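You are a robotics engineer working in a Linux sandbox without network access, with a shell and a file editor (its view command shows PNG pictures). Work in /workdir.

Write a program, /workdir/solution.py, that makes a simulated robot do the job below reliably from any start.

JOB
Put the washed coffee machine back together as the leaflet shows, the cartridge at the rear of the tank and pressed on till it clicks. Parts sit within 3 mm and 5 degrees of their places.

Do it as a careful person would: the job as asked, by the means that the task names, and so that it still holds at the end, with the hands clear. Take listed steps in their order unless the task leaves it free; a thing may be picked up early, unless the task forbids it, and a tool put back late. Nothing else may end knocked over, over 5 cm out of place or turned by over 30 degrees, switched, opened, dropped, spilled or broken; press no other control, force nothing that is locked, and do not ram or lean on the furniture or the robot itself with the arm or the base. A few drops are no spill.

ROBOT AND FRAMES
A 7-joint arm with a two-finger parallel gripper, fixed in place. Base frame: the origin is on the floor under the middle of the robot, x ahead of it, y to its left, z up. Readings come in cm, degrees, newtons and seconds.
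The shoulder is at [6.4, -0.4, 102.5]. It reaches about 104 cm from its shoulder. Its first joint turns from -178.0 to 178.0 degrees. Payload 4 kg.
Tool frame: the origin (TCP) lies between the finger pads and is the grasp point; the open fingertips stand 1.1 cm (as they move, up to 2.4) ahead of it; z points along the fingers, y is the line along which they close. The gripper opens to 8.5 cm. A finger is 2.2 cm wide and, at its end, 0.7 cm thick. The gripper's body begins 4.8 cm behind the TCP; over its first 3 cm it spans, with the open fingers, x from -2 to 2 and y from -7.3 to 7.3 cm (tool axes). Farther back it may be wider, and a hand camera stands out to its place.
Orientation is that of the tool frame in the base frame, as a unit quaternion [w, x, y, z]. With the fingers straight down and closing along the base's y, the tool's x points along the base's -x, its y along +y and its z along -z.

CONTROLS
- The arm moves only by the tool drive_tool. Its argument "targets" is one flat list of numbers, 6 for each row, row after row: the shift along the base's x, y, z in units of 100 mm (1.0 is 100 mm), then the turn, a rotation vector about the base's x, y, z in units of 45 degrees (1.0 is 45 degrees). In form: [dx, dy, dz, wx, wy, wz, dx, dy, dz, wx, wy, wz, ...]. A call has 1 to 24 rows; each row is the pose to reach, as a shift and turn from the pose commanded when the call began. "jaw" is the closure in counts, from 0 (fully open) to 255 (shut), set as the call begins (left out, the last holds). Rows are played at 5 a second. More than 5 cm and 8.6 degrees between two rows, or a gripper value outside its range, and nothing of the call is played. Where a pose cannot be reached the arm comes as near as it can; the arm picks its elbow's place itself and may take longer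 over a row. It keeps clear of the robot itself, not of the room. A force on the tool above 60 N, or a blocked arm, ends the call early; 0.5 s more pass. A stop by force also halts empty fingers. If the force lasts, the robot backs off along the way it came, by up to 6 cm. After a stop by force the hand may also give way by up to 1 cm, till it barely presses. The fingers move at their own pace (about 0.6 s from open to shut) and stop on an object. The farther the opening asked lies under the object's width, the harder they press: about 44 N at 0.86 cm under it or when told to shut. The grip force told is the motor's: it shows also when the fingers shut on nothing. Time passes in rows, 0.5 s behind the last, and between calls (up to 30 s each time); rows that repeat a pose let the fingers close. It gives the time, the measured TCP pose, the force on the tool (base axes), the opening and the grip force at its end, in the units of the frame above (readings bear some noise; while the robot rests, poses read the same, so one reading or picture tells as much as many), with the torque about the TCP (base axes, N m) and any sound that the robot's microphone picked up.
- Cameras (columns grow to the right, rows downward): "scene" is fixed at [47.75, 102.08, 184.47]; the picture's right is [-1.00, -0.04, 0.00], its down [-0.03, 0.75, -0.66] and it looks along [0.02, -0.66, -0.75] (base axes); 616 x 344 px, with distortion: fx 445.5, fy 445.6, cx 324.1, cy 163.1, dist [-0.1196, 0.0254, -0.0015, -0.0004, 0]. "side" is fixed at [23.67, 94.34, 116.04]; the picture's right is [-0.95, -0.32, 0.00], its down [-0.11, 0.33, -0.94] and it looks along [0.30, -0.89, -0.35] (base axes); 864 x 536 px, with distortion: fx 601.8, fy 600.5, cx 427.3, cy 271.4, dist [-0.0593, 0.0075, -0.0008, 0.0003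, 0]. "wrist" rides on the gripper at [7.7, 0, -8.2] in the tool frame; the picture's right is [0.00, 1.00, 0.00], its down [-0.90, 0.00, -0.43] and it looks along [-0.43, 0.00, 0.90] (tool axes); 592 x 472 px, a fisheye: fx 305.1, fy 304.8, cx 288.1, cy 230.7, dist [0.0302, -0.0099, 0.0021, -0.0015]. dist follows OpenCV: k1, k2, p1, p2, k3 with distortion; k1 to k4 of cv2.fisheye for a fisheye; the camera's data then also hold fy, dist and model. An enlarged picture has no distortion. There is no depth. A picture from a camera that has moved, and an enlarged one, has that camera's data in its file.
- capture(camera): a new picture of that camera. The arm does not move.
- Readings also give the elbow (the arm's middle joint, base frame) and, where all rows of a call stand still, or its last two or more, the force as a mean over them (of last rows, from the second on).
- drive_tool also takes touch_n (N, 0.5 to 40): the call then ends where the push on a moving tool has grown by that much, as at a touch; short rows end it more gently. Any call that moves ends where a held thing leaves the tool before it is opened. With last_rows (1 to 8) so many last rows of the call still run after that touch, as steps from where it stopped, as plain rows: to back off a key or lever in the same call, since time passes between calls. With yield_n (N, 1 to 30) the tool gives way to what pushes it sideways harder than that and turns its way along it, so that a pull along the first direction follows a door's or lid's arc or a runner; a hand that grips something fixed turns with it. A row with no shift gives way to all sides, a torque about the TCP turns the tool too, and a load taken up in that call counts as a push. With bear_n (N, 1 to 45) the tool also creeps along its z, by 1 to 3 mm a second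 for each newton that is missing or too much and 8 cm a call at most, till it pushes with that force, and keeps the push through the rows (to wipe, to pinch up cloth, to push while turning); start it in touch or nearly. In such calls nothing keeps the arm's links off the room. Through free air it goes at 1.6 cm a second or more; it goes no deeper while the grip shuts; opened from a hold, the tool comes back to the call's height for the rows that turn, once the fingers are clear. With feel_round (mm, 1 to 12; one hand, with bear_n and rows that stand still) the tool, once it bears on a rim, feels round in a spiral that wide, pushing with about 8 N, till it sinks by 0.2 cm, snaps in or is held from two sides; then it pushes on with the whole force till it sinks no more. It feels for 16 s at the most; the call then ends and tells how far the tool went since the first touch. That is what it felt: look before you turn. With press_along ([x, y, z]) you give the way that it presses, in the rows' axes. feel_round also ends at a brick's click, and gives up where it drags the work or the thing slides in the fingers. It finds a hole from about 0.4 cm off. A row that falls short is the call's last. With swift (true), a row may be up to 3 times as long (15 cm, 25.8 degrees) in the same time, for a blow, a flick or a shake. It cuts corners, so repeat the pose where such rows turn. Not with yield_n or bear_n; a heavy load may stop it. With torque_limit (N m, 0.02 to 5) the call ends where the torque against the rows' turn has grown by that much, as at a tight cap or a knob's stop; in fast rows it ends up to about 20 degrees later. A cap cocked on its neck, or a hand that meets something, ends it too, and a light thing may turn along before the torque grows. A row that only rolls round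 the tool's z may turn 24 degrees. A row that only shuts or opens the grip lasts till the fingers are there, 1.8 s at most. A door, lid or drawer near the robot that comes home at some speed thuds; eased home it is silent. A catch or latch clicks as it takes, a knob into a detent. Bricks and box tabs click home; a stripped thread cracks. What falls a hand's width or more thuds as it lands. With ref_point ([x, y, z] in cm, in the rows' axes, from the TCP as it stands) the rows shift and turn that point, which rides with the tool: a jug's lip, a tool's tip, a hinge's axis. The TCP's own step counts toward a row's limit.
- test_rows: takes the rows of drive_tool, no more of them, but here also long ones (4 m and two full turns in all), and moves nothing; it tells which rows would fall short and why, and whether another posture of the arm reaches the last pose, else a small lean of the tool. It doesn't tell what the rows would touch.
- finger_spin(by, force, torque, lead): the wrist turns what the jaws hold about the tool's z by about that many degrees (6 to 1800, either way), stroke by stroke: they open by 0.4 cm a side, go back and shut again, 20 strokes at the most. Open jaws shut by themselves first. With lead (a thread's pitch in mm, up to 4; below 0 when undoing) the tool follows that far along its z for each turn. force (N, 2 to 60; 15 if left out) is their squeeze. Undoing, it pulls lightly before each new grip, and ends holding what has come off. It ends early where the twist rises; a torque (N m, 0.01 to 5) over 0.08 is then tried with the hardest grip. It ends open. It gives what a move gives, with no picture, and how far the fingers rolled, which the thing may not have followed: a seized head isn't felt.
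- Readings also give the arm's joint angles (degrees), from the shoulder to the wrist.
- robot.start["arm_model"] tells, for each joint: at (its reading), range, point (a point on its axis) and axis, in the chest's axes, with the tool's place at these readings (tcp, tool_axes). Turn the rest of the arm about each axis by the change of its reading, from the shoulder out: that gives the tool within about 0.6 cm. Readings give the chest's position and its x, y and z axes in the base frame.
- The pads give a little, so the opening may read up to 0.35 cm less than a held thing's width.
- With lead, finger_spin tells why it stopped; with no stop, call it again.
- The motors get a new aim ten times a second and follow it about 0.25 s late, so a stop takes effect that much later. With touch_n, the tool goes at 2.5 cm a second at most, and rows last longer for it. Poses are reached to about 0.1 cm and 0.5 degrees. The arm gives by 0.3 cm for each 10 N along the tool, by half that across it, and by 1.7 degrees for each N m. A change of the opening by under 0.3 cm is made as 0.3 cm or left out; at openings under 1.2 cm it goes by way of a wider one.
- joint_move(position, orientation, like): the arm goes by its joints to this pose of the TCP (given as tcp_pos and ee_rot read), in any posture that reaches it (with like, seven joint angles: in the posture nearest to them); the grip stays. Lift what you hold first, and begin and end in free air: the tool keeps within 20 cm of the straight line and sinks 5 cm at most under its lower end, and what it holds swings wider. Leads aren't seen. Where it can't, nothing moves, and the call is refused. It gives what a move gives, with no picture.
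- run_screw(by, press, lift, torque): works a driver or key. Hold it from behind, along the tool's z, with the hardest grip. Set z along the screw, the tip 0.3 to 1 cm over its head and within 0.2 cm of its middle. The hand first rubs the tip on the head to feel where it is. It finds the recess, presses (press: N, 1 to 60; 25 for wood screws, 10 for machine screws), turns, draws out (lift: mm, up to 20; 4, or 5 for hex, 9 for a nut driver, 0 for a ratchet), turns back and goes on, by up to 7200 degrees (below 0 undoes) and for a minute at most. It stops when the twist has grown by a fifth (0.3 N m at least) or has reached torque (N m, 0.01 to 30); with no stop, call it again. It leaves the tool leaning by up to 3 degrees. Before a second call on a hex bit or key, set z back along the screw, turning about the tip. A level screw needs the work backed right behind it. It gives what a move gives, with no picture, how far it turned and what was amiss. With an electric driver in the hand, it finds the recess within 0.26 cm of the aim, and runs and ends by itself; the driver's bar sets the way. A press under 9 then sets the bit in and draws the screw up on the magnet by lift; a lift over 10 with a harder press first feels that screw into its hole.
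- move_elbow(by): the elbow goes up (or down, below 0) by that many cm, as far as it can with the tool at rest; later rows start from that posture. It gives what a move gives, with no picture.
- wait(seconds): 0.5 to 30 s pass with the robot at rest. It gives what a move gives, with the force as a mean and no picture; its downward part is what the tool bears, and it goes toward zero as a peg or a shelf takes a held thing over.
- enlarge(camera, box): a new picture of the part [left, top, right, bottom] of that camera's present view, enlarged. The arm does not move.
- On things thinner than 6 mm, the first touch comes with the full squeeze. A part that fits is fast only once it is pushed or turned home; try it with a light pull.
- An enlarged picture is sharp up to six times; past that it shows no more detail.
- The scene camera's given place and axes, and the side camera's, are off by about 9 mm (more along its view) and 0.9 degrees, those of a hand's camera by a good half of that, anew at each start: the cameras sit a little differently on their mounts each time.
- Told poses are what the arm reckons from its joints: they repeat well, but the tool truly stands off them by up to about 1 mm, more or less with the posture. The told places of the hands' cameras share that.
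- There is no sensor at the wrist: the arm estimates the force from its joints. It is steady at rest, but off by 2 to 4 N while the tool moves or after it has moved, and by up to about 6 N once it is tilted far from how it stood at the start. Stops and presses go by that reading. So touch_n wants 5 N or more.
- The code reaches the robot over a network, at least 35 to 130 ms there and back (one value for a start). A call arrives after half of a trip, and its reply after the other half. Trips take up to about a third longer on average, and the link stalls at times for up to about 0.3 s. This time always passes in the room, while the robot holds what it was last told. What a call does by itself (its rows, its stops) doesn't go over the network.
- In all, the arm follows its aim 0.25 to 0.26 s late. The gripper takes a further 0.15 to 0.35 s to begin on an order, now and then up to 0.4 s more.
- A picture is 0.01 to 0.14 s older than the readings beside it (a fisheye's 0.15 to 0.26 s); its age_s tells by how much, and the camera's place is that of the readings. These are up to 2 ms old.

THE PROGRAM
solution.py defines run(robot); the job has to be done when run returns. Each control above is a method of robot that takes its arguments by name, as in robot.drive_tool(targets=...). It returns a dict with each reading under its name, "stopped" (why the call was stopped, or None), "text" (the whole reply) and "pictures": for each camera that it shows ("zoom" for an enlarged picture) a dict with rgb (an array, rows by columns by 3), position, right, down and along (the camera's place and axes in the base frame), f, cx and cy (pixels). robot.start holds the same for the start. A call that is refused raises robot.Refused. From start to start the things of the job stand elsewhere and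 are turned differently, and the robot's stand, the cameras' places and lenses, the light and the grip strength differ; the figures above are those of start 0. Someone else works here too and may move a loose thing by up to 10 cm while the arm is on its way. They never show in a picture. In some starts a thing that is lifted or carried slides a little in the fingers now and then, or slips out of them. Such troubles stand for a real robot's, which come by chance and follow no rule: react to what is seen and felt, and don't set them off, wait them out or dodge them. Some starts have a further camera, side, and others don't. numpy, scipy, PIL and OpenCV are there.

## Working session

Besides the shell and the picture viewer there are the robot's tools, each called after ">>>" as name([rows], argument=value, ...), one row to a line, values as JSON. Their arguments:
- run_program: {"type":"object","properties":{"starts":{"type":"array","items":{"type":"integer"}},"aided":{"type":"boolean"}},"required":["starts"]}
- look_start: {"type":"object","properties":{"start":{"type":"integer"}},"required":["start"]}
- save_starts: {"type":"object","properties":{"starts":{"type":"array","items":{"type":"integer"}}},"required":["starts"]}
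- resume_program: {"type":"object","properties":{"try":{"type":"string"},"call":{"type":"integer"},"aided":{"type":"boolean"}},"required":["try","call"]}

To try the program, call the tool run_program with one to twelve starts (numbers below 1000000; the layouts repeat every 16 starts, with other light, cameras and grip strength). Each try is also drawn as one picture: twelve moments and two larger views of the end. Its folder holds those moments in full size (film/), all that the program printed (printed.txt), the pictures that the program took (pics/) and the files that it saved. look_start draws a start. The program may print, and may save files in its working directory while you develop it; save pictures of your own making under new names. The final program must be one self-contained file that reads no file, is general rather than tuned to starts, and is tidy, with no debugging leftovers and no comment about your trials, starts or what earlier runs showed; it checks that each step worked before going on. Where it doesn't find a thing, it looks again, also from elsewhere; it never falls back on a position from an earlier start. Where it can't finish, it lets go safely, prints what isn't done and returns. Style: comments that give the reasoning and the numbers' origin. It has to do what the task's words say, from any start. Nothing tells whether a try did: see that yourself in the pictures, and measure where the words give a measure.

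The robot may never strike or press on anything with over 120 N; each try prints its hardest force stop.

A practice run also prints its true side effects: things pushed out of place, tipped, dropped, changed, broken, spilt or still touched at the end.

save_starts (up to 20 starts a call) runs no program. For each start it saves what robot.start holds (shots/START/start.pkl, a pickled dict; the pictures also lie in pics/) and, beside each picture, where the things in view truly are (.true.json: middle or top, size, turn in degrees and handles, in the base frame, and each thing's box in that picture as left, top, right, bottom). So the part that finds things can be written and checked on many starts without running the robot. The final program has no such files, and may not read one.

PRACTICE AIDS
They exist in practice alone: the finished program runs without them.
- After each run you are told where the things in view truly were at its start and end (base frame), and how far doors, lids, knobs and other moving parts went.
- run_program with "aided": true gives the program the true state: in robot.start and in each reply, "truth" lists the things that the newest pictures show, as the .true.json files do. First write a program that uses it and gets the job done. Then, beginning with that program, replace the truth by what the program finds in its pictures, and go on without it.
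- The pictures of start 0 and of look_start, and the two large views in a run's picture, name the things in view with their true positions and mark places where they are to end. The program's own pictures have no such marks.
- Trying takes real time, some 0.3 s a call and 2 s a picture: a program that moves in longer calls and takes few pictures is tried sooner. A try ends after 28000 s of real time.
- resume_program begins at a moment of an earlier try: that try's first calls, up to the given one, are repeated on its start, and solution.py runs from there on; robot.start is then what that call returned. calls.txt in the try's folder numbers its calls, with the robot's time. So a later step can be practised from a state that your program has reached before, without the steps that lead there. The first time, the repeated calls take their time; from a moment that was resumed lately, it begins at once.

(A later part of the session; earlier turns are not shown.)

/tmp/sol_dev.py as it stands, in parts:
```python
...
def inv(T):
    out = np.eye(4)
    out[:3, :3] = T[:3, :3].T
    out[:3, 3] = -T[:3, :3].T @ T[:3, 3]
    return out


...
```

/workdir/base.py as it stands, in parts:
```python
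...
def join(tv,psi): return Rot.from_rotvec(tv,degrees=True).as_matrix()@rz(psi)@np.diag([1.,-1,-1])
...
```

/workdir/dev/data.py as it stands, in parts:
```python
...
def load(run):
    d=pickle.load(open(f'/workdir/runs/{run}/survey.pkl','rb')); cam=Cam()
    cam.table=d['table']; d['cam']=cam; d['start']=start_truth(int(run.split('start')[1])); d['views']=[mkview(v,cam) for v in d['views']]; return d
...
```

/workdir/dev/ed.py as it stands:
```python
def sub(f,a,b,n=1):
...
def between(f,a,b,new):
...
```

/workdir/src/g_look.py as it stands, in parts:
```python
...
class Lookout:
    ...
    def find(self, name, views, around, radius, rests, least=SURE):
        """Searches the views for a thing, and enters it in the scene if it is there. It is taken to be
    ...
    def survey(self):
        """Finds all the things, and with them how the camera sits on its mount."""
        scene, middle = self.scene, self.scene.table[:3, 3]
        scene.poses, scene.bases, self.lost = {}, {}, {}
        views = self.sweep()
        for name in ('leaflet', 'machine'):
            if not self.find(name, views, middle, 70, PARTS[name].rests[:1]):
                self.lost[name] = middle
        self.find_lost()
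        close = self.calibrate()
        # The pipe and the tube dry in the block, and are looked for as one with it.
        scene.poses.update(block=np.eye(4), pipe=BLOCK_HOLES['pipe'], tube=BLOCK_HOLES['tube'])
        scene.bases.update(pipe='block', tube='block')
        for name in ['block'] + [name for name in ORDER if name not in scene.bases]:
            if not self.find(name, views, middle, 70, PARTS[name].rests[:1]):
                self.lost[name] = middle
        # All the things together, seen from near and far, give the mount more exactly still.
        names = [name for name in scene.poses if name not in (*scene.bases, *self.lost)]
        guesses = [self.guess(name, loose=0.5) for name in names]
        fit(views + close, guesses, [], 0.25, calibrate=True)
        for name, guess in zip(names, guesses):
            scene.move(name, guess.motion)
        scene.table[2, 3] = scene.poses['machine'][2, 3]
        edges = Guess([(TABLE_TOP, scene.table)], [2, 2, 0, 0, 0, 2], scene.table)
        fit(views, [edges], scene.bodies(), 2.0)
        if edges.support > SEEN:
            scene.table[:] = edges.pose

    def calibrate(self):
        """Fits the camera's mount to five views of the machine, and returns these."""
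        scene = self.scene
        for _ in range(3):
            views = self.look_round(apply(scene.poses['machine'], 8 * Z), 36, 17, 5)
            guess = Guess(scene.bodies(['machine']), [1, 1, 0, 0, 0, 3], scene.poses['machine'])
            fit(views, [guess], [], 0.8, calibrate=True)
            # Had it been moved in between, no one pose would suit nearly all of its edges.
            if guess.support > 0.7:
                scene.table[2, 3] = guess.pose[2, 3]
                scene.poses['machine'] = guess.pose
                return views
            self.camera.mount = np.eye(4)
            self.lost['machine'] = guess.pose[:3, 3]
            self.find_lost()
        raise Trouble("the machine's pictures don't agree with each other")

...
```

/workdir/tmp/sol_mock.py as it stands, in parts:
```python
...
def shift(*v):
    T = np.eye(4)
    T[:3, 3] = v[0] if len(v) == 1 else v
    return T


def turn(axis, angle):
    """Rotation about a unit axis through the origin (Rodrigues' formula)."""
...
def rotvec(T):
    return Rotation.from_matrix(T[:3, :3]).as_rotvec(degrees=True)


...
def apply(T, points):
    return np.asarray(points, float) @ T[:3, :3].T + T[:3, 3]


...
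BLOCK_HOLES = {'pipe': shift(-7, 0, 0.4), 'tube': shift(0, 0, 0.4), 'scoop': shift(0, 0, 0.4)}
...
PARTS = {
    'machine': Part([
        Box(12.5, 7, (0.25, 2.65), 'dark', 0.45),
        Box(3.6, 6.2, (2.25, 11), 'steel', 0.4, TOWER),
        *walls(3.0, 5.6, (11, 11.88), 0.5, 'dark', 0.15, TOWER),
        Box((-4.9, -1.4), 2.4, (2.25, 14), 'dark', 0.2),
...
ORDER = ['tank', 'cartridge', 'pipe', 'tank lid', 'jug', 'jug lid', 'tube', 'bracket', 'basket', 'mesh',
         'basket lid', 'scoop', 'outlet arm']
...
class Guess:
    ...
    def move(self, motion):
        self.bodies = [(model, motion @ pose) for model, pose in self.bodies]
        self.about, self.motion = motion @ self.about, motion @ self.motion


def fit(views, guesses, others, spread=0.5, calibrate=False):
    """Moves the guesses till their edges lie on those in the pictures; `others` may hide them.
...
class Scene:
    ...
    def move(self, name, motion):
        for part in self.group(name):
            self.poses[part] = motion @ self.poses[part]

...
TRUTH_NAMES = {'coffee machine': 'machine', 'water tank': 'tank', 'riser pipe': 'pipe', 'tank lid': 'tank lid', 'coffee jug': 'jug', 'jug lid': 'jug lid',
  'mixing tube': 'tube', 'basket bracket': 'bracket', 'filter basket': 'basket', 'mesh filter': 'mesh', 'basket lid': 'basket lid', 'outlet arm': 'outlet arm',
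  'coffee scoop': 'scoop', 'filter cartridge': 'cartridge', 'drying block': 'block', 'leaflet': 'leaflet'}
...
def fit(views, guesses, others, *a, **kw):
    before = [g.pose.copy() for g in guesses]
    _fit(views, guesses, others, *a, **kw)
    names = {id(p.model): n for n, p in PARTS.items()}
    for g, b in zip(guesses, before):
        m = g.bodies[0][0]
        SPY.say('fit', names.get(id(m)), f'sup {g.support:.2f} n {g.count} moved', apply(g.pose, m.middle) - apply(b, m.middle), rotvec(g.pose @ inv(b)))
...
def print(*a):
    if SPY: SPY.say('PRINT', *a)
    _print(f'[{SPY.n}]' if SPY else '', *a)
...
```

```bash
cd /workdir && cat > dev/t_stack.py <<'E'
from show import *
import sys
rows=[]
for r in sorted(glob.glob('/workdir/runs/01[6-9]*')+glob.glob('/workdir/runs/02*')):
    if not os.path.exists(r+'/shots.pkl'): continue
    if len(sys.argv)>1 and not any(a in r for a in sys.argv[1:]): continue
    try: d=pickle.load(open(r+'/shots.pkl','rb'))
    except Exception as e: continue
    s=d['shots'][-1]
    if s['bases'].get('outlet arm')!='machine': continue
    T={TRUTH_NAMES.get(k):t for k,t in s['things'].items()}
    m=T['machine']; M = shift(m['centre']) @ turn(Z, m['yaw']) @ shift(-PARTS['machine'].model.middle - [0, 0.2, -0.125])
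    out=''
    row=[]
    for n in ORDER:
        p=PARTS[n]; t=T.get(n)
        dd = apply(inv(M), t['centre']) - apply(p.seat, p.model.middle) if t else np.zeros(3)*np.nan
        out+=f' {100*dd[0]:3.0f},{100*dd[1]:3.0f}|'; row.append(dd)
    rows.append(row)
    print(r[-8:].rjust(9),out)
print(' '*9,''.join(f' {n[:7]:>7s}|' for n in ORDER))
a=np.array(rows)
print('mean'.rjust(9),''.join(f' {100*x[0]:3.0f},{100*x[1]:3.0f}|' for x in np.nanmean(a,0)))
print('std'.rjust(9),''.join(f' {100*x[0]:3.0f},{100*x[1]:3.0f}|' for x in np.nanstd(a,0)))
print('z'.rjust(9),''.join(f' {100*x[2]:7.0f}|' for x in np.nanmedian(a,0)))
E
cd dev && python3 t_stack.py
```

```text
 6_start0    1,  2|   6,  6|  13, -7|  11,  3|  14, -3|   5,  0|   5,  0|  -6, -5|   6,-10|  26, -7|   8,-20|   1, -6|  17,-22|
 6_start1    4, -3|   5, -1|  -6, -4|   4, -3|  21,  6|   4,  1|   4,  1|  -8,  1| -16, -1| -27,  8| -16, -1|  -8, -2| -16, -3|
 _start13    0,-15|   5,-15|   0,-15|  -0, -5|   7,  2|  -0,  9|  -0,  9|   0,  5| -10,  9|  -0,  9|   0, -1|  -1, -4|  -5,-13|
 6_start2    4,  9|   7, 10|   1, -0|   4,  9|  17,-12|  -3,  1|  -3,  1|  -2, -7|  -3,  1|   7, -1|   7, -1| -12,  2|  10,  3|
 6_start3    7,  9|   8,  8|   7,  9|   7,  9|  18,  1|  17, -1|  17, -1|   3,  3|  -3,  8|   3,  0|  -4, -6|  13, -4|   5, -2|
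 6_start4  -13, -5| -11, -4| -13, -5|  -2,-14|   9,  0|  -8, -7|  -8, -7|  -9,  2| -17, -8| -18,  2| -17,-18|  -5, -2|  -4,-16|
 6_start9    8,  6|   3,  2|  -3, -2|  16, -5|   9, 10|  -0, 13|  -0, 13|  -5,  6|  -0, 13|  12, 22|  -0, 13|  -4,  1|   4, 10|
 _start10   10, -9|   8,  1|  -0,-10|  -1,  0|   7, -6|   0,  7|   0,  7|   1, -1|   0, -3| -10, -3|   1,-13|  -2,  2|  -5, -6|
 _start12   -0, -5|   6,  5|  10, -5|  10,  5|   7,  8|   0, 11|   0, 11|   1,  5|   0,  1|  10, -9|  20, -9|   1,  4|  25,  3|
 7_start5    0,-10|   0,  0|   0,-10|   0,-10|  -3,  0| -10,  0| -10,-10|   0,  0|   0,  0|   0,  0|   0,-10|  -0, -0|  -5,-10|
 7_start6   -0, 10|   1, -0|  -0, 10| -10, 20|  17,  6| -10,  3| -10, -7|   1,  1| -10,  3|   0,  3| -10,  3|  -8,  8|  -5,  6|
 7_start8   -2,  5|  -3,  8|  -2,  5|  11, 12|   3,  1| -10,  5|  -0,  2|   0, -2|  -0,  2|  10, -0|  -3, -7|  -4, -9|  -2, -1|
 tart1010   13,  7|   7, 10|  11, -3|  13,  7|   8, -9|   4,-11|   2,-21|  -2, -7|  -5, -8|  -5, -8|   2,-21|   5,-12|   5,-17|
 tart1016    8,  2|   7,  5|  -2,  5|  11, 12|  21, 27|  12,  9|   3, 12|   0, -2|  19, -3|  22,  6|  32,  4|  -2,  1|   1,  8|
 tart1009   -5,  1|   2,  3|  -5,  1|  -5,  1|  11, -7|  -7,  1|  -7,  1|   2, -3|  -6, -8|  -6, -8|  -6, -8|   4, -5|  -5, -9|
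 tart1012    6,  6|   8,  8|   6,  6|  16,  7|  10,-10|  -9, 13|   2,  4|   1,  3|   2,  4|  22, -4|  12,  5|   5, -1|  14,  6|
 tart1015   -4, 15|  -0, 11|  -4, 15| -13,  9|   7, -5|  -1, 11|  -9,  5|   1,  7|  -4, -3|  -4, -3|  -4, -3|  -2,  8|   3,  5|
 tart1022  -10, 10|  -9, 10| -10, 10| -10, 10|   7,  6|  -9, 13|  -9, 13|   1,  1| -10, -7|   0, -7| -10, -7|   2,  7| -15,  7|
 tart1027    6, -5|   7, -6|  -1,-11|  -0,  3|  18,  1|  17, -1|  10, -7|   3,  3| -11,  1|   3,  0| -11,  1|  13, -4|  -9, -1|
 tart1030  -11,  0|  -9,  0| -11,  0| -10, 10|   7, -4|   0,  3|  10,  2|   1,  1| -10,  3|   0,  3|  10,  2|   2, -3| -15,  7|
 tart1034   -1,  0|  -2,  0|  -1,  0|  -1,  0|   7,  4|  10, -2|  10, -2|   1, -1|   0, -3|   0,  7|   0,  7|  -2,  2|   5,  4|
 tart1037   -0, -5|  -6, -5| -10, -5| -10, -5|   6, 12| -10,  9| -20, 18|   0,  5|   0, -1|  10, -1|  20, -1|   9, -4| -15, -3|
              tank| cartrid|    pipe| tank li|     jug| jug lid|    tube| bracket|  basket|    mesh| basket |   scoop| outlet |
     mean    1,  1|   2,  3|  -1, -1|   2,  3|  10,  1|  -0,  4|  -1,  2|  -1,  1|  -4, -0|   3,  0|   1, -4|   0, -1|  -1, -2|
      std    7,  7|   6,  6|   7,  8|   9,  8|   6,  8|   9,  6|   8,  9|   3,  4|   8,  6|  12,  7|  12,  9|   6,  5|  11,  9|
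        z        0|      10|       0|      -7|      -3|       0|      -0|      -9|      -7|      -3|      -3|     -10|     -10|
```

```bash
cd /workdir && for s in 1030 1037; do n=$(grep -n "> put basket lid" runs/023_start$s/log.txt | tail -1 | cut -d: -f2 | cut -c2-5); W=230 ./lg 023_start$s $((n-2)) $((n+14)) 'fit |view|> travel|> settle|> refit|joint|> meas|> lower|next_step'; echo; done
```

```text
[ 462 899.8] . drive 5 {'jaw': 220} [ 67.59 -25.49 78.3 ] F [1.45 0.69 2.6 ] w 2.38 q [-18 61 1 56 10 60 -76] 
[ 463 901.2] . drive 4 [ 67.58 -25.5 79.46] F [1. 1.3 0.4] w 2.38 q [-18 60 1 56 10 61 -76] 
[ 464 901.2] < refit_held 0.8580952767703025 basket lid: d[0.03 0.05 0.07] yaw 0.0 tilt 0.1/0 (0.1s)
[ 464 901.2] < take basket lid: d[0.03 0.05 0.07] yaw 0.0 tilt 0.1/0; machine: d[0.05 0.11 0.07] yaw 0.3 tilt 0.0/0 (1.6s)
[ 464 901.2] > put basket lid
[ 465 902.9] . drive 2 [ 67.58 -25.48 82.89] F [ 0.3 1.3 -0.8] w 2.38 q [-18 58 1 54 9 66 -75] 
[ 467 906.4] . drive 4 [ 67.42 -17.15 97.91] F [2.2 1.4 1.6] w 2.38 q [-11 46 0 49 9 81 -70] 
[ 469 909.4] . drive 3 [ 67.27 -8.8 103.82] F [ 1.7 0.7 -0.5] w 2.38 q [ -4 42 -1 46 10 88 -68] 
[ 474 917.3] . drive 4 {'touch_n': 12.0} [66.82 15.69 98.95] F [ 2.1 0.4 -0.1] w 2.38 q [ 19 44 1 53 8 79 -62] 
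[ 474 917.3] > line_up basket lid
[ 475 917.3] < refit_held 0.8543260424758824 basket lid: d[0.07 0.1 0.05] yaw 0.0 tilt 0.2/0 (0.1s)
[ 475 917.3] < line_up None basket lid: d[0.07 0.1 0.05] yaw 0.0 tilt 0.2/0; machine: d[ 0.04 -0.01 0.07] yaw 0.4 tilt 0.0/0 (0.5s)
[ 476 919.0] . drive 3 [66.92 15.46 98.89] F [-0.2 1.5 0.7] w 2.38 q [ 19 44 1 53 8 79 -62] 
[ 477 921.2] . drive 8 {'touch_n': 7.0} [66.87 15.5 97.35] F [1.5 0.5 0.8] w 2.38 q [ 18 43 1 56 8 76 -62] 
[ 478 923.6] . drive 9 {'touch_n': 7.0} [66.89 15.44 97.01] F [0.1 1.6 4.5] w 2.38 q [ 19 44 1 56 8 76 -62] 
[ 478 923.6] < lower 0 (0.0s)
[ 478 923.6] > let_go

[ 367 648.1] . drive 5 {'jaw': 220} [ 61.98 -41.86 78.28] F [-0.05 0.56 -1.01] w 2.31 q [-33 62 2 53 6 58 -44] 
[ 368 649.5] . drive 4 [ 61.95 -41.82 79.49] F [-0.3 0.5 -2.2] w 2.31 q [-33 61 2 52 6 59 -44] 
[ 369 649.5] < refit_held 0.843462056031799 basket lid: d[-0.02 0.04 0.05] yaw 0.0 tilt 0.0/0 (0.1s)
[ 369 649.5] < take basket lid: d[-0.02 0.04 0.05] yaw 0.0 tilt 0.0/0; machine: d[-0.03 -0.03 0.06] yaw 0.3 tilt 0.0/0 (1.3s)
[ 369 649.5] > put basket lid
[ 370 651.0] . drive 2 [ 61.93 -41.82 82.82] F [-0.8 0.2 -1.6] w 2.31 q [-33 59 2 51 5 63 -43] 
[ 372 655.0] . drive 2 [ 64.05 -26.7 91.87] F [-1.2 0.7 -2.1] w 2.31 q [-20 46 1 60 7 68 -56] 
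[ 374 658.8] . drive 3 [ 65.51 -16.55 100.76] F [-0.8 0.1 -2.3] w 2.31 q [-10 42 3 53 7 81 -64] 
[ 378 663.4] . drive 3 {'touch_n': 12.0} [67.14 -4.35 98.76] F [-1.4 0. -0.8] w 2.31 q [ 1 43 1 55 9 80 -77] 
[ 378 663.4] > line_up basket lid
[ 379 663.4] < refit_held 0.8232786011708033 basket lid: d[-0.01 0.01 0.14] yaw 0.0 tilt 0.3/0 (0.1s)
[ 379 663.4] < line_up None basket lid: d[-0.01 0.01 0.14] yaw 0.0 tilt 0.3/0; machine: d[-0. 0.05 0.06] yaw 0.1 tilt 0.0/0 (0.5s)
[ 380 665.1] . drive 3 [67.25 -4.28 98.89] F [-1.2 1.4 -2. ] w 2.31 q [ 2 43 2 55 9 80 -78] 
[ 381 667.2] . drive 8 {'touch_n': 7.0} [67.13 -4.34 97.1 ] F [-0.7 1.5 -1. ] w 2.31 q [ 1 44 2 56 9 78 -78] 
[ 382 669.6] . drive 9 {'touch_n': 7.0} [67.17 -4.25 97.02] F [-2.2 0.1 2. ] w 2.31 q [ 2 44 2 57 9 78 -78] 
[ 382 669.6] < lower 0 (0.0s)
[ 382 669.6] > let_go
[ 383 672.3] . drive 5 {'jaw': 165} [67.17 -4.27 96.72] F [-0.99 0.86 -0.38] w 2.99 q [ 2 44 2 57 9 77 -78] 
```

```bash
cd /workdir && cat > dev/t_arm2.py <<'E'
from show import *
for r in sorted(glob.glob('/workdir/runs/01[6-9]*')+glob.glob('/workdir/runs/02*')):
    if not os.path.exists(r+'/shots.pkl'): continue
    try: d=pickle.load(open(r+'/shots.pkl','rb'))
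    except Exception as e: continue
    e=d['shots'][-1]
    if e['bases'].get('outlet arm')!='machine': continue
    s=[s for s in d['shots'] if s['kind']=='state' and s['what']=='take' and s['args']==['outlet arm']][0]
    def f(s):
        M=inv(s['poses']['machine']); l=M@s['poses']['basket lid']; b=M@s['poses']['basket']; br=M@s['poses']['bracket']
        return f"brk {rotvec(br).round(1)} bask top {apply(b,6*Z)[:2].round(2)} lid {l[:2,3].round(2)} top {apply(l,3.7*Z)[:2].round(2)}"
    print(r[-9:], f(s),' END ',f(e)[-40:])
E
cd dev && python3 t_arm2.py
```

```text
16_start0 brk [ 0.5  1.  -0. ] bask top [5.07 0.12] lid [5.12 0.03] top [5.21 0.02]  END  .12] lid [ 5.08 -0.06] top [ 5.18 -0.06]
16_start1 brk [-0.  -0.1 -0.2] bask top [ 5.21 -0.02] lid [ 5.01 -0.02] top [ 5.1  -0.03]  END  .02] lid [ 4.78 -0.05] top [ 4.92 -0.06]
6_start13 brk [-0.3  0.4 -0. ] bask top [5.   0.01] lid [4.93 0.04] top [5.01 0.04]  END  .01] lid [ 4.85 -0.02] top [ 4.92 -0.01]
16_start2 brk [ 0.3  0.7 -0. ] bask top [5.13 0.08] lid [4.99 0.05] top [5.07 0.04]  END  13 0.08] lid [4.98 0.03] top [5.02 0.06]
16_start3 brk [-0.   0.7  0.2] bask top [5.05 0.02] lid [ 4.93 -0.04] top [ 5.02 -0.04]  END  .02] lid [ 4.86 -0.06] top [ 4.91 -0.03]
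16_start4 brk [0.8 0.9 0.2] bask top [5.05 0.06] lid [ 4.9 -0. ] top [ 5.02 -0.  ]  END  .06] lid [ 4.91 -0.24] top [ 5.04 -0.28]
16_start9 brk [-0.5  0.5 -0.5] bask top [ 5.   -0.08] lid [4.98 0.07] top [5.07 0.05]  END    -0.08] lid [4.92 0.09] top [4.97 0.11]
7_start10 brk [0.4 0.8 0.1] bask top [ 5.06 -0.03] lid [ 4.98 -0.08] top [ 5.07 -0.07]  END  .03] lid [ 4.92 -0.07] top [ 4.98 -0.05]
7_start12 brk [-0.1  0.7 -0.2] bask top [5.06 0.06] lid [ 5.12 -0.05] top [ 5.23 -0.05]  END  .06] lid [ 5.07 -0.07] top [ 5.16 -0.04]
17_start5 brk [0.4 0.9 0.1] bask top [5.13 0.02] lid [4.98 0.03] top [5.07 0.02]  END  13 0.02] lid [4.97 0.01] top [5.08 0.02]
17_start6 brk [0.2 0.7 0. ] bask top [ 5.04 -0.01] lid [ 4.97 -0.01] top [ 5.06 -0.02]  END  .01] lid [ 4.91 -0.02] top [ 4.99 -0.02]
17_start8 brk [ 0.2  0.7 -0. ] bask top [5.01 0.03] lid [ 4.91 -0.07] top [ 5.   -0.08]  END  .03] lid [ 4.97 -0.06] top [ 5.04 -0.07]
start1010 brk [-0.   0.9  0.1] bask top [ 5.15 -0.01] lid [ 4.93 -0.01] top [ 5.03 -0.01]  END  .01] lid [ 4.95 -0.09] top [ 5.02 -0.05]
start1016 brk [-0.2  0.7 -0.4] bask top [ 5.06 -0.06] lid [5.06 0.12] top [5.14 0.12]  END  6 -0.06] lid [5.27 0.05] top [5.34 0.07]
start1009 brk [-0.   0.5 -0.1] bask top [5.07 0.01] lid [ 4.98 -0.03] top [ 5.07 -0.03]  END  07 0.01] lid [4.9  0.02] top [4.94 0.02]
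start1012 brk [0.3 0.8 0. ] bask top [5.05 0.06] lid [ 5.12 -0.01] top [ 5.21 -0.  ]  END  05 0.06] lid [4.99 0.01] top [5.04 0.01]
start1015 brk [-0.2  0.8 -0.2] bask top [ 5.12 -0.07] lid [ 4.96 -0.04] top [ 5.05 -0.04]  END  -0.07] lid [ 4.97 -0.  ] top [5.04 0.  ]
start1022 brk [-0.3  1.1 -0.1] bask top [5.07 0.1 ] lid [4.91 0.01] top [5.   0.01]  END  .1 ] lid [ 4.87 -0.05] top [ 4.92 -0.04]
start1027 brk [-0.3  0.8 -0.1] bask top [ 5.02 -0.02] lid [ 4.92 -0.03] top [ 5.02 -0.03]  END  .02] lid [ 4.88 -0.03] top [ 4.96 -0.02]
start1030 brk [0.1 0.4 0.1] bask top [5.15 0.03] lid [ 5.09 -0.01] top [ 5.18 -0.01]  END  15 0.03] lid [5.14 0.02] top [5.24 0.03]
start1034 brk [ 0.   1.1 -0.1] bask top [5.04 0.05] lid [4.95 0.04] top [5.03 0.03]  END  04 0.05] lid [4.94 0.06] top [4.99 0.1 ]
start1037 brk [-0.1  0.6 -0.2] bask top [ 5.03 -0.07] lid [ 5.1  -0.03] top [ 5.18 -0.03]  END  .07] lid [ 5.14 -0.03] top [ 5.25 -0.03]
```

```bash
cd /workdir/dev && python3 show.py 023_start1037 499 509 512 516 543 546 -c 3 -s 520
```

```text
(no output)
```

View /workdir/tmp/a.png

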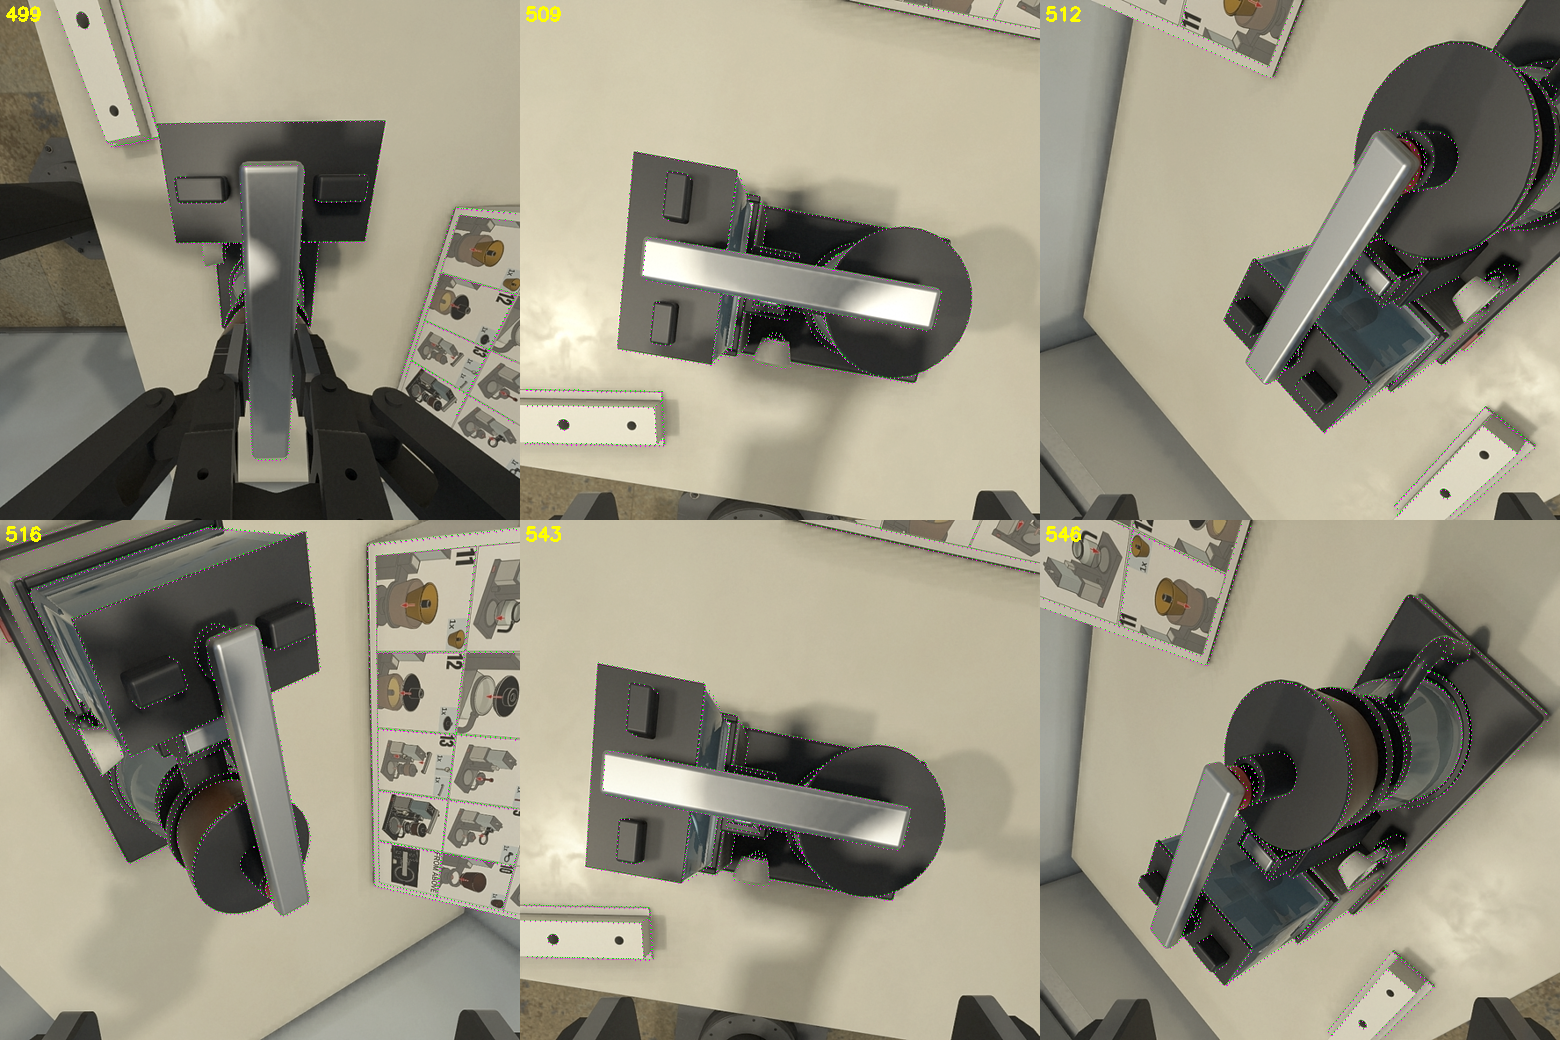

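```bash
cd /workdir && cat src/f_plan.py; cat dev/t_lineup.py | head -30
```

```text
from e_scene import *


# ----------------------------------------------------------------------------------------
# Choosing grips. A part has to be held in a way that suits both where it lies and where it is
# to go. Where there is none, it is set down on the way and taken again.
# ----------------------------------------------------------------------------------------
# The open fingers stand this far off each side of a part: three times the camera's usual error.
# Where room is short, as in the machine, less has to do.
GAP, TIGHT_GAP = 0.5, 0.3
# The hand comes in along its fingers from this far, where the camera sees past their tips.
APPROACH = 6.0
# How far the fingertips pass a site, how far it is off the pads' middle line, and the cost of that.
BITES = [(2.0, 0, 0), (1.3, 0, 0.1), (0.8, 0, 0.3), (0.5, 0, 0.7),
         (0.8, 0.5, 0.7), (0.8, -0.5, 0.7), (0.45, 0.6, 1.3), (0.45, -0.6, 1.3), (0.35, 0.8, 2.0), (0.35, -0.8, 2.0)]
# Setting a part down and taking it again costs as much as a poor grip.
REGRIP = 3.0
# The way that the wrist camera looks, in the tool's frame.
SIGHT = np.array([-0.43, 0, 0.9])


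def opened(width, gap=GAP):
    return min(round(width + 2 * gap, 1), FULL_OPENING)


def hands(openings):
    """The hand's balls for each of these openings."""
    return np.array([hand_balls(round(float(opening), 1)) for opening in openings])


@functools.lru_cache(maxsize=None)
def grips(name):
    """All the ways to hold a part: tool poses in its frame, their widths and their costs."""
    part, found = PARTS[name], []
    for site in part.sites:
        z = unit(np.cross(site.across, np.cross(-Z if abs(site.across[2]) < 0.9 else X, site.across)))
        poses, costs = zip(*[(frame(site.point, np.cross(y, z), y, z) @ turn(Y, lean)
                              @ shift(side, 0, bite - fingertip(site.width)), site.cost + cost)
                             for y in (site.across, -site.across) for lean in range(0, 360, 10)
                             for bite, side, cost in BITES])
        poses, costs = np.array(poses), np.array(costs)
        # Nothing but the pads may touch the part, neither on the way in nor while they shut.
        for opening, back in [(site.width + 0.4, 0)] + [(opened(site.width), back) for back in (0, 1.5, 3, APPROACH)]:
            balls = placed(poses @ shift(0, 0, -back), hand_balls(round(opening, 1)))
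            free = gaps_to(part.model, np.eye(4), balls, 0.3).min(-1) > (0.25 if back else 0.1)
            poses, costs = poses[free], costs[free]
        found.append((poses, np.full(len(poses), site.width), costs))
    return [np.concatenate(column) for column in zip(*found)]


class Station:
    """A place for a part, in its `base` or on the table; it comes in straight down by `depth`.
    `cost` holds what each grip (a column) costs there in each way that the hand may stand (a
    row). At first that is `extra` and the strain on the arm; `check` adds the nearness of other things.
    With `tilts`, a choice of poses at that place, the part is left there to fall over."""

    def __init__(self, planner, pose, base=None, depth=0.0, extra=0.0, tilts=None):
        self.planner, self.pose, self.base, self.depth, self.tilts = planner, pose, base, depth, tilts
        self.approach, self.gap = (APPROACH / 2, TIGHT_GAP) if base == 'machine' else (APPROACH, planner.gap)
        if base == 'block' and planner.name == 'scoop':
            # Its bowl, 2.4 cm wider than its handle, has to slide down between the fingers.
            self.gap += 1.2
        falls = np.arange(0, planner.part.fall + 0.1, 0.5) if base else [0]
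        likenesses = planner.part.likenesses()
        if planner.name == 'pipe' and not base:
            # Its ends are alike, so where it lies either may become its top.
            likenesses = [*likenesses, *(shift(2 * planner.part.model.middle) @ turn(X, 180) @ likenesses)]
        self.ways = [(shift(0, 0, fall) @ pose @ tilt @ likeness, roll, fall) for tilt in tilts or [np.eye(4)]
                     for likeness in likenesses for roll in planner.rolls for fall in falls]
        self.seated = np.array([fall == 0 for _, _, fall in self.ways])
        tools = np.array([self.tool(way, slice(None)) for way in range(len(self.ways))])
        _, _, up = np.moveaxis(tools[..., 2, :3], -1, 0)
        tips = tools[..., 2, 3] + up * fingertip(planner.widths) - 1.1 * np.abs(tools[..., 2, 0])
        likely = (up < 0.1) & (tips > planner.scene.height + 0.1)
        tools, arm = tools[likely], planner.arm
        self.cost = np.full(likely.shape, np.inf, np.float32)
        # An upright hand sees and feels best, and a camera that looks up can't line a part up with its holder.
        blind = np.maximum(angle_between(tools[:, :3, :3] @ SIGHT, -Z) - 65, 0) * bool(base)
        self.cost[likely] = (np.max([arm.strain(poses) for poses in (tools, *self.ends(tools))], 0) + (blind / 15) ** 2
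                             + (angle_between(tools[:, :3, 2], -Z) / 60) ** 2 + shunning(tools, planner.scene.failed))
        self.cost += np.array([[(roll / 6) ** 2 + 0.7 * fall + extra] for _, roll, fall in self.ways])
        self.checked = ~np.isfinite(self.cost).any(0)

    def tool(self, way, grip):
        pose, roll, _ = self.ways[way]
        return pose @ self.planner.grips[grip] @ shift(0, 0, 1.5) @ turn(X, roll) @ shift(0, 0, -1.5)

    def ends(self, tools):
        """Where the hand is, clear of the station, without the part and with it."""
        return tools @ shift(0, 0, -self.approach), shift(0, 0, self.depth + 1.2) @ tools

    def check(self, chosen):
        planner = self.planner
        ways, columns = np.nonzero(np.isfinite(self.cost[:, chosen]))
        columns = chosen[columns]
        tools = np.array([self.tool(way, grip) for way, grip in zip(ways, columns)])
        shut, wide = hands(planner.widths[columns]), hands(opened(w, self.gap) for w in planner.widths[columns])
        back, above = self.ends(tools)
        gaps = np.full(len(tools), 1.5)
        for poses, balls in ((tools, wide), (tools, shut), (tools @ shift(0, 0, -2), wide), (back, wide),
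                             (shift(0, 0, self.depth / 2) @ tools, shut), (above, shut)):
            free = gaps > 0.2
            # The table is flat and its height is known well, so the hand may go nearer to it.
            gaps[free] = np.minimum(gaps[free], planner.scene.clearance(
                arm_balls(planner.arm, poses[free], balls[free]), [planner.name], 1.5, table_spare=0.6))
        # A part that slides the last of the way must not land on the hand.
        falling = ~self.seated[ways]
        if falling.any():
            after = np.array([inv(pose) @ shift(0, 0, fall) for pose, _, fall in self.ways])[ways[falling]] @ tools[falling]
            room = np.min([gaps_to(planner.part.model, np.eye(4), placed(after @ shift(0, 0, -out), wide[falling]), 1).min(-1)
                           for out in (0, 1.5, 3)], 0)
            gaps[falling] *= room > 0.15
        self.cost[ways, columns] += np.where(gaps > 0.2, 2 * (1 - gaps / 1.5) ** 2, np.inf)
        self.checked[chosen] = True


class Planner:
    """Finds the cheapest way to get a part to its seat, from where it lies or, with `held` (the
    tool's pose in its frame, and the width), from the hand."""

    def __init__(self, arm, scene, name, held=None):
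        self.arm, self.scene, self.name, self.part, self.held = arm, scene, name, PARTS[name], held
        self.grips, self.widths, self.costs = grips(name)
        self.block = scene.poses.get('block')
        if held:
            self.grips, self.widths, self.costs = (
                np.concatenate([[own], rest]) for own, rest in zip((*held, 0), grips(name)))

    def next_step(self, seat, to_seat=True):
        """The station that the hand goes to next, the part's pose and the tool's there, and the
        grip's width. Without `to_seat` the part is set down on the way in any case."""
        for self.total, self.path in self.plans(seat, to_seat):
            if self.path:
                station, grip = self.path[0]
                way = np.where(station.seated | bool(self.held), station.cost[:, grip], np.inf).argmin()
                if not station.base:
                    station.pose = station.ways[way][0]
                return station, station.ways[way][0], station.tool(way, grip), self.widths[grip], self.grips[grip]
        raise NoGrip(f'no grip gets the {self.name} to its place')

    def plans(self, seat, to_seat):
        """The best plan by ever more daring means; its steps are None where there is none."""
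        # Rolling the hand about its x gains reach, but the part has to tip as it is taken or let go.
        for self.gap, self.rolls in ((GAP, [0]), (TIGHT_GAP, [0, -2, 2]), (GAP, [0, -4, 4, -8, 8, -14, 14])):
            start = None if self.held else self.present()
            goal = Station(self, seat, 'machine', self.part.depth)
            best = self.cheapest(start, goal, []) if to_seat else (np.inf, None)
            if best[0] > 2.5 * REGRIP:
                best = min(best, self.cheapest(start, goal, self.stopovers(), to_seat), key=lambda plan: plan[0])
            yield best
        # A part that has fallen over may be beyond that. It is then set down on an edge, as nearly
        # the right way up as the hand can bring it, and falls the rest of the way.
        part, self.rolls = self.part, [0]
        down = -part.rests[0][2, :3] @ part.likenesses()[:, :3, :3]
        fallen = 180 if self.held else angle_between(down @ start.pose[:3, :3].T, -Z).min()
        for spot, _, _ in sorted(self.free_spots(), key=lambda place: -place[1])[:1]:
            for tilt in np.arange(15, fallen - 10, 15):
                tilts = [part.grounded(turn(Z, yaw) @ part.rests[0] @ turn(radial(side), tilt))
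                         for yaw in range(0, 360, 45) for side in (range(0, 360, 45) if part.turns else [90])]
                yield self.cheapest(start, Station(self, shift(spot), tilts=tilts), [])

    def present(self):
        base = self.scene.bases.get(self.name)
        return Station(self, self.scene.poses[self.name], base, {'machine': self.part.depth, 'block': BLOCK_DEPTH}.get(base, 0))

    def free_spots(self):
        """The four best free places on the table in easy reach, each with the room that there is round
        it and what it is worse by than the first."""
        scene, part = self.scene, self.part
        x, y = np.meshgrid(np.arange(-46, 47, 2.0), np.arange(-28, 15, 2.0))
        spots = apply(scene.table, np.column_stack([x.ravel(), y.ravel(), np.ones(x.size)]))
        radius = np.linalg.norm(spots[:, :2] - self.arm.shoulder[:2], axis=1)
        room = np.full(len(spots), 14.0)
        for model, pose in scene.bodies(without=[self.name]):
            room = np.minimum(room, gaps_to(model, pose, np.column_stack([spots, 0 * radius]), 14))
        # The longer a part is carried, the likelier it is to slip on the way.
        here = scene.poses.get(self.name, self.arm.pose)
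        carried = sum(np.linalg.norm(spots[:, :2] - pose[:2, 3], axis=1) for pose in (here, scene.poses['machine']))
        merit = np.where(room > np.linalg.norm(part.model.half[:2]) + 2.5,
                         np.minimum(room, 10) - np.abs(radius - 50) / 3 - carried / 6, -np.inf)
        found, most = [], merit.max()
        while len(found) < 4 and np.isfinite(merit.max()):
            best = merit.argmax()
            found.append((spots[best] - Z, room[best], (most - merit[best]) / 4))
            merit[np.linalg.norm(spots - spots[best], axis=1) < 12] = -np.inf
        return found

    def stopovers(self):
        """The part's steady rests on the free spots, and the hole in the block that suits it."""
        scene, part, stations = self.scene, self.part, []
        for (spot, room, worse), rest in itertools.product(self.free_spots(), part.rests[:part.steady]):
            turns = part.turns if abs(rest[2, 2]) > 0.99 else 1
            if room > np.abs(apply(rest, part.model.points)[:, :2]).max() + 2.5:
                stations += [Station(self, shift(spot) @ turn(Z, yaw) @ rest, extra=worse)
                             for yaw in (np.arange(0, 360 / turns, 45) if turns else [0])]
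        if self.name in BLOCK_HOLES and 'block' in scene.poses:
            stations += [Station(self, scene.poses['block'] @ BLOCK_HOLES[self.name] @ turn(Z, yaw), 'block', BLOCK_DEPTH)
                         for yaw in (range(0, 360, 30) if part.turns else [0])]
        return stations

    def cheapest(self, start, goal, stopovers, to_seat=True):
        """The cost and the (station, grip) steps of the best plan with up to two stopovers. Plans
        are made on what is known, and what they rely on is then checked, till one holds."""
        stations = [goal, *stopovers] + [start] * (not self.held)
        first = np.where(np.arange(len(self.grips)) == 0, 0, np.inf)

        def rows(station):
            # Unchecked grips are expected to cost a little more, or all would be checked in turn.
            return np.array([station.cost.min(0), station.cost[station.seated].min(0)]) + 0.7 * ~station.checked

        put, take = table = np.stack([rows(station) for station in stations], 1)
        between = slice(1, 1 + len(stopovers))
        while True:
            # onward[n][s, g]: the cost from bringing the part to station s in grip g, with n stopovers left.
            onward = []
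            left = np.r_[0, np.full(len(stopovers), np.inf)]
            for _ in range(3):
                onward.append(put[:len(left)] + self.costs + left[:, None])
                left[1:] = REGRIP + (take[between] + onward[-1].min(0)).min(1)
            if not to_seat:
                onward[-1][0] = np.inf
            path, through = [], []
            here, taking = start, (first if self.held else take[-1])
            total = np.min(taking + onward[-1].min(0))
            if not np.isfinite(total):
                return np.inf, None
            for ahead in onward[::-1]:
                costs = taking + ahead
                index, grip = np.unravel_index(costs.argmin(), costs.shape)
                for station in filter(None, (here, stations[index])):
                    path.append((station, grip))
                    through.append(costs[index])
                here, taking = stations[index], take[index]
                if here is goal:
                    break
            if all(station.checked[grip] for station, grip in path):
                return total, path
            for (station, grip), costs in zip(path, through):
                if not station.checked[grip]:
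                    order = np.argsort(costs)
                    station.check(order[~station.checked[order] & np.isfinite(costs[order])][:16])
                    table[:, stations.index(station)] = rows(station)
"""relative error (held part vs machine) at line-ups, with variants of the machine's z give"""
from t_route import *
import re
def job_of(d,s):
    r=R(); r.start=d['start']; job=Job(r); job.scene.poses={k:frame(p[:3,3],*p[:3,:3].T) for k,p in s['poses'].items()}; job.scene.bases=dict(s['bases']); job.scene.table[:]=s['table']; job.camera.mount=s['mount']
    job.held,job.grip,job.width,job.lost=s['held'],s['grip'],s['width'],dict(s['lost']); vars(job).update(s['extra'])
    job.arm.pose,job.arm.angles,job.arm.opening=s['tool'],s['angles'],s['opening']; return job
if __name__=='__main__':
  rows=[]
  for run in sorted(glob.glob('/workdir/runs/01[67]_*')+glob.glob('/workdir/runs/02*')):
    if not os.path.exists(run+'/shots.pkl'): continue
    d=pickle.load(open(run+'/shots.pkl','rb')); L=open(run+'/log.txt').read().split('\n')
    ns=[int(L[i+1].split('view')[1]) for i,l in enumerate(L) if '> line_up' in l and 'view' in L[i+1] and any('refit machine' in x for x in L[i:i+30])]
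    for n in ns:
        v,s,nx=getview(d,n)
        if not s['held'] or 'coffee machine' not in s['fresh']: continue
        T={TRUTH_NAMES.get(k):t for k,t in s['things'].items() if k in s['fresh']}
        if s['held'] not in T: continue
        job=job_of(d,s); v.camera=job.camera; name=s['held']
        if np.linalg.norm((job.in_hand()[0][1]-job.seat(name))[:2,3])>1.5: continue
        job.grip=nx['grip'] if nx['held']==name else s['grip']
        model,pose=job.in_hand()[0]; eh=apply(pose,model.middle)-T[name]['centre']
        M=shift(T['machine']['centre'])@turn(Z,T['machine']['yaw'])@shift(-PARTS['machine'].model.middle-[0,0.2,-0.125])
        out=[]
        for gz,gt in ((0,0),(0.02,0),(0.1,0),(0.1,0.3)):
            g=job.guess('machine',loose=0.5); g.give[2]=gz; g.give[3:5]=gt
            g=refine([v],g,job.others('machine'),0.35)
            em=apply(g.pose,PARTS[name].seat[:3,3]+model.middle)-apply(M,PARTS[name].seat[:3,3]+model.middle)
            out.append(eh-em)
        slant=angle_between(v.pose[:3,2],-Z)
```

```bash
cd /workdir && W=170 ./lg 023_start1013 0 36 '\. drive|\. joint|> travel|> find' | grep -v "fit" | head -50; W=170 ./lg 023_start1013 0 36 'xxxx' | grep "fit machine\|fit leaflet" | tail -8
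```

```text
[ 0 0.0] > survey
[ 3 11.2] view 3
[ 6 14.4] view 6
[ 9 17.5] view 9
[ 12 20.3] view 12
[ 15 23.1] view 15
[ 18 26.6] view 18
[ 18 26.6] < find True (0.9s)
[ 18 26.6] < find True machine: d[-0.17 0.15 -0. ] yaw 0.2 tilt 0.0/0 (1.4s)
[ 18 26.6] > calibrate
[ 21 31.9] view 21
[ 24 35.6] view 24
[ 28 42.0] view 28
[ 31 49.5] view 31
[ 34 52.7] view 34
[ 34 52.7] < find False (4.1s)
[ 34 52.7] < find True tank: d[ 0.05 -0.18 0.13] yaw -1.1 tilt 0.0/0 (1.2s)
[ 34 52.7] < find False (4.1s)
[ 34 52.7] < find False (1.6s)
[ 34 52.7] < find True jug: d[-0.27 0.02 0.11] yaw 0.3 tilt 0.0/0 (1.5s)
[ 34 52.7] < find False (1.1s)
[ 34 52.7] < find False (1.6s)
[ 34 52.7] < find True basket: d[-0.66 0.29 0.13] yaw 0.0 tilt 0.0/0 (0.4s)
[ 34 52.7] < find False (1.2s)
[ 34 52.7] < find False (1.0s)
[ 34 52.7] < find False (2.3s)
[ 34 52.7] < find True outlet arm: d[-0.27 0.52 0.13] yaw -0.2 tilt 0.0/0 (0.8s)
[ 34 52.7] < survey mount [ 0.26 -0.18 -0.74][-0.15 -0.07 0.25] h 74.14 lost ['block', 'cartridge', 'tank lid', 'jug lid', 'bracket', 'mesh', 'basket lid', 'scoop'] (25.4
[ 18 26.6] fit machine sup 0.32 n 1861 moved [-0.03 0.92 0. ] [ 0. 0. -0.47]
[ 18 26.6] fit machine sup 0.70 n 1864 moved [-0.87 -0.61 -0. ] [ 0. -0. 0.17]
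[ 18 26.6] fit machine sup 0.70 n 1863 moved [-0. 0. -0.] [ 0. -0. -0.]
[ 18 26.6] fit machine sup 0.70 n 1862 moved [ 2.14 -0.7 -0. ] [ 0. -0. 7.66]
[ 18 26.6] fit machine sup 0.70 n 1863 moved [ 0. 0. -0.] [ 0. -0. 0.02]
[ 34 52.7] fit machine sup 0.75 n 3657 moved [ 0.22 -0.1 0.13] [ 0. 0. -1.43]
[ 34 52.7] fit leaflet sup 0.72 n 3474 moved [ 0.39 -0.41 0.02] [ 0. 0. -0.24]
[ 34 52.7] fit machine sup 0.76 n 5577 moved [ 0.01 -0.04 0.02] [ 0. -0. 1.13]
```

```bash
cd /workdir && cat > tmp/e1.py <<'E'
import sys; sys.path.insert(0,'/workdir/dev')
from ed import *
between('g_look','''        close = self.calibrate()
''','''        scene.table[2, 3] = scene.poses['machine'][2, 3]
''','''        close = self.calibrate()
        # The pipe and the tube dry in the block, and are looked for as one with it.
        scene.poses.update(block=np.eye(4), pipe=BLOCK_HOLES['pipe'], tube=BLOCK_HOLES['tube'])
        scene.bases.update(pipe='block', tube='block')
        self.lost = {name: middle for name in ['block', *ORDER] if name not in scene.bases}
        # The more things are known, seen from near and far, the more exactly they give the mount;
        # and with a better mount, more of them are found.
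        self.align(views + close)
        for _ in range(2):
            if [name for name in list(self.lost) if self.find(name, views, middle, 70, PARTS[name].rests[:1])]:
                self.align(views + close)
''')
sub('g_look','''    def calibrate(self):
''','''    def align(self, views):
        """Fits the camera's mount and all the known things together."""
        names = [name for name in self.scene.poses if name not in (*self.scene.bases, *self.lost)]
        guesses = [self.guess(name, loose=0.5) for name in names]
        fit(views, guesses, [], 0.3, calibrate=True)
        for name, guess in zip(names, guesses):
            self.scene.move(name, guess.motion)
        self.scene.table[2, 3] = self.scene.poses['machine'][2, 3]

    def calibrate(self):
''')
E
cat dev/ed.py; cp -r src tmp/src_024pre; python3 tmp/e1.py; grep -n "def survey" -A42 src/g_look.py
```

```text
def sub(f,a,b,n=1):
    p='/workdir/src/'+f.removesuffix('.py')+'.py'; s=open(p).read(); assert s.count(a)==n,(f,a,s.count(a)); open(p,'w').write(s.replace(a,b))
def between(f,a,b,new):
    p='/workdir/src/'+f.removesuffix('.py')+'.py'; s=open(p).read(); i=s.index(a); j=s.index(b,i) if b else len(s); open(p,'w').write(s[:i]+new+s[j:])
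344:    def survey(self):
345-        """Finds all the things, and with them how the camera sits on its mount."""
346-        scene, middle = self.scene, self.scene.table[:3, 3]
347-        scene.poses, scene.bases, self.lost = {}, {}, {}
348-        views = self.sweep()
349-        for name in ('leaflet', 'machine'):
350-            if not self.find(name, views, middle, 70, PARTS[name].rests[:1]):
351-                self.lost[name] = middle
352-        self.find_lost()
353-        close = self.calibrate()
354-        # The pipe and the tube dry in the block, and are looked for as one with it.
355-        scene.poses.update(block=np.eye(4), pipe=BLOCK_HOLES['pipe'], tube=BLOCK_HOLES['tube'])
356-        scene.bases.update(pipe='block', tube='block')
357-        self.lost = {name: middle for name in ['block', *ORDER] if name not in scene.bases}
358-        # The more things are known, seen from near and far, the more exactly they give the mount;
359-        # and with a better mount, more of them are found.
360-        self.align(views + close)
361-        for _ in range(2):
362-            if [name for name in list(self.lost) if self.find(name, views, middle, 70, PARTS[name].rests[:1])]:
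363-                self.align(views + close)
364-        scene.table[2, 3] = scene.poses['machine'][2, 3]
365-        edges = Guess([(TABLE_TOP, scene.table)], [2, 2, 0, 0, 0, 2], scene.table)
366-        fit(views, [edges], scene.bodies(), 2.0)
367-        if edges.support > SEEN:
368-            scene.table[:] = edges.pose
369-
370-    def align(self, views):
371-        """Fits the camera's mount and all the known things together."""
372-        names = [name for name in self.scene.poses if name not in (*self.scene.bases, *self.lost)]
373-        guesses = [self.guess(name, loose=0.5) for name in names]
374-        fit(views, guesses, [], 0.3, calibrate=True)
375-        for name, guess in zip(names, guesses):
376-            self.scene.move(name, guess.motion)
377-        self.scene.table[2, 3] = self.scene.poses['machine'][2, 3]
378-
379-    def calibrate(self):
380-        """Fits the camera's mount to five views of the machine, and returns these."""
381-        scene = self.scene
382-        for _ in range(3):
383-            views = self.look_round(apply(scene.poses['machine'], 8 * Z), 36, 17, 5)
384-            guess = Guess(scene.bodies(['machine']), [1, 1, 0, 0, 0, 3], scene.poses['machine'])
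385-            fit(views, [guess], [], 0.8, calibrate=True)
386-            # Had it been moved in between, no one pose would suit nearly all of its edges.
```

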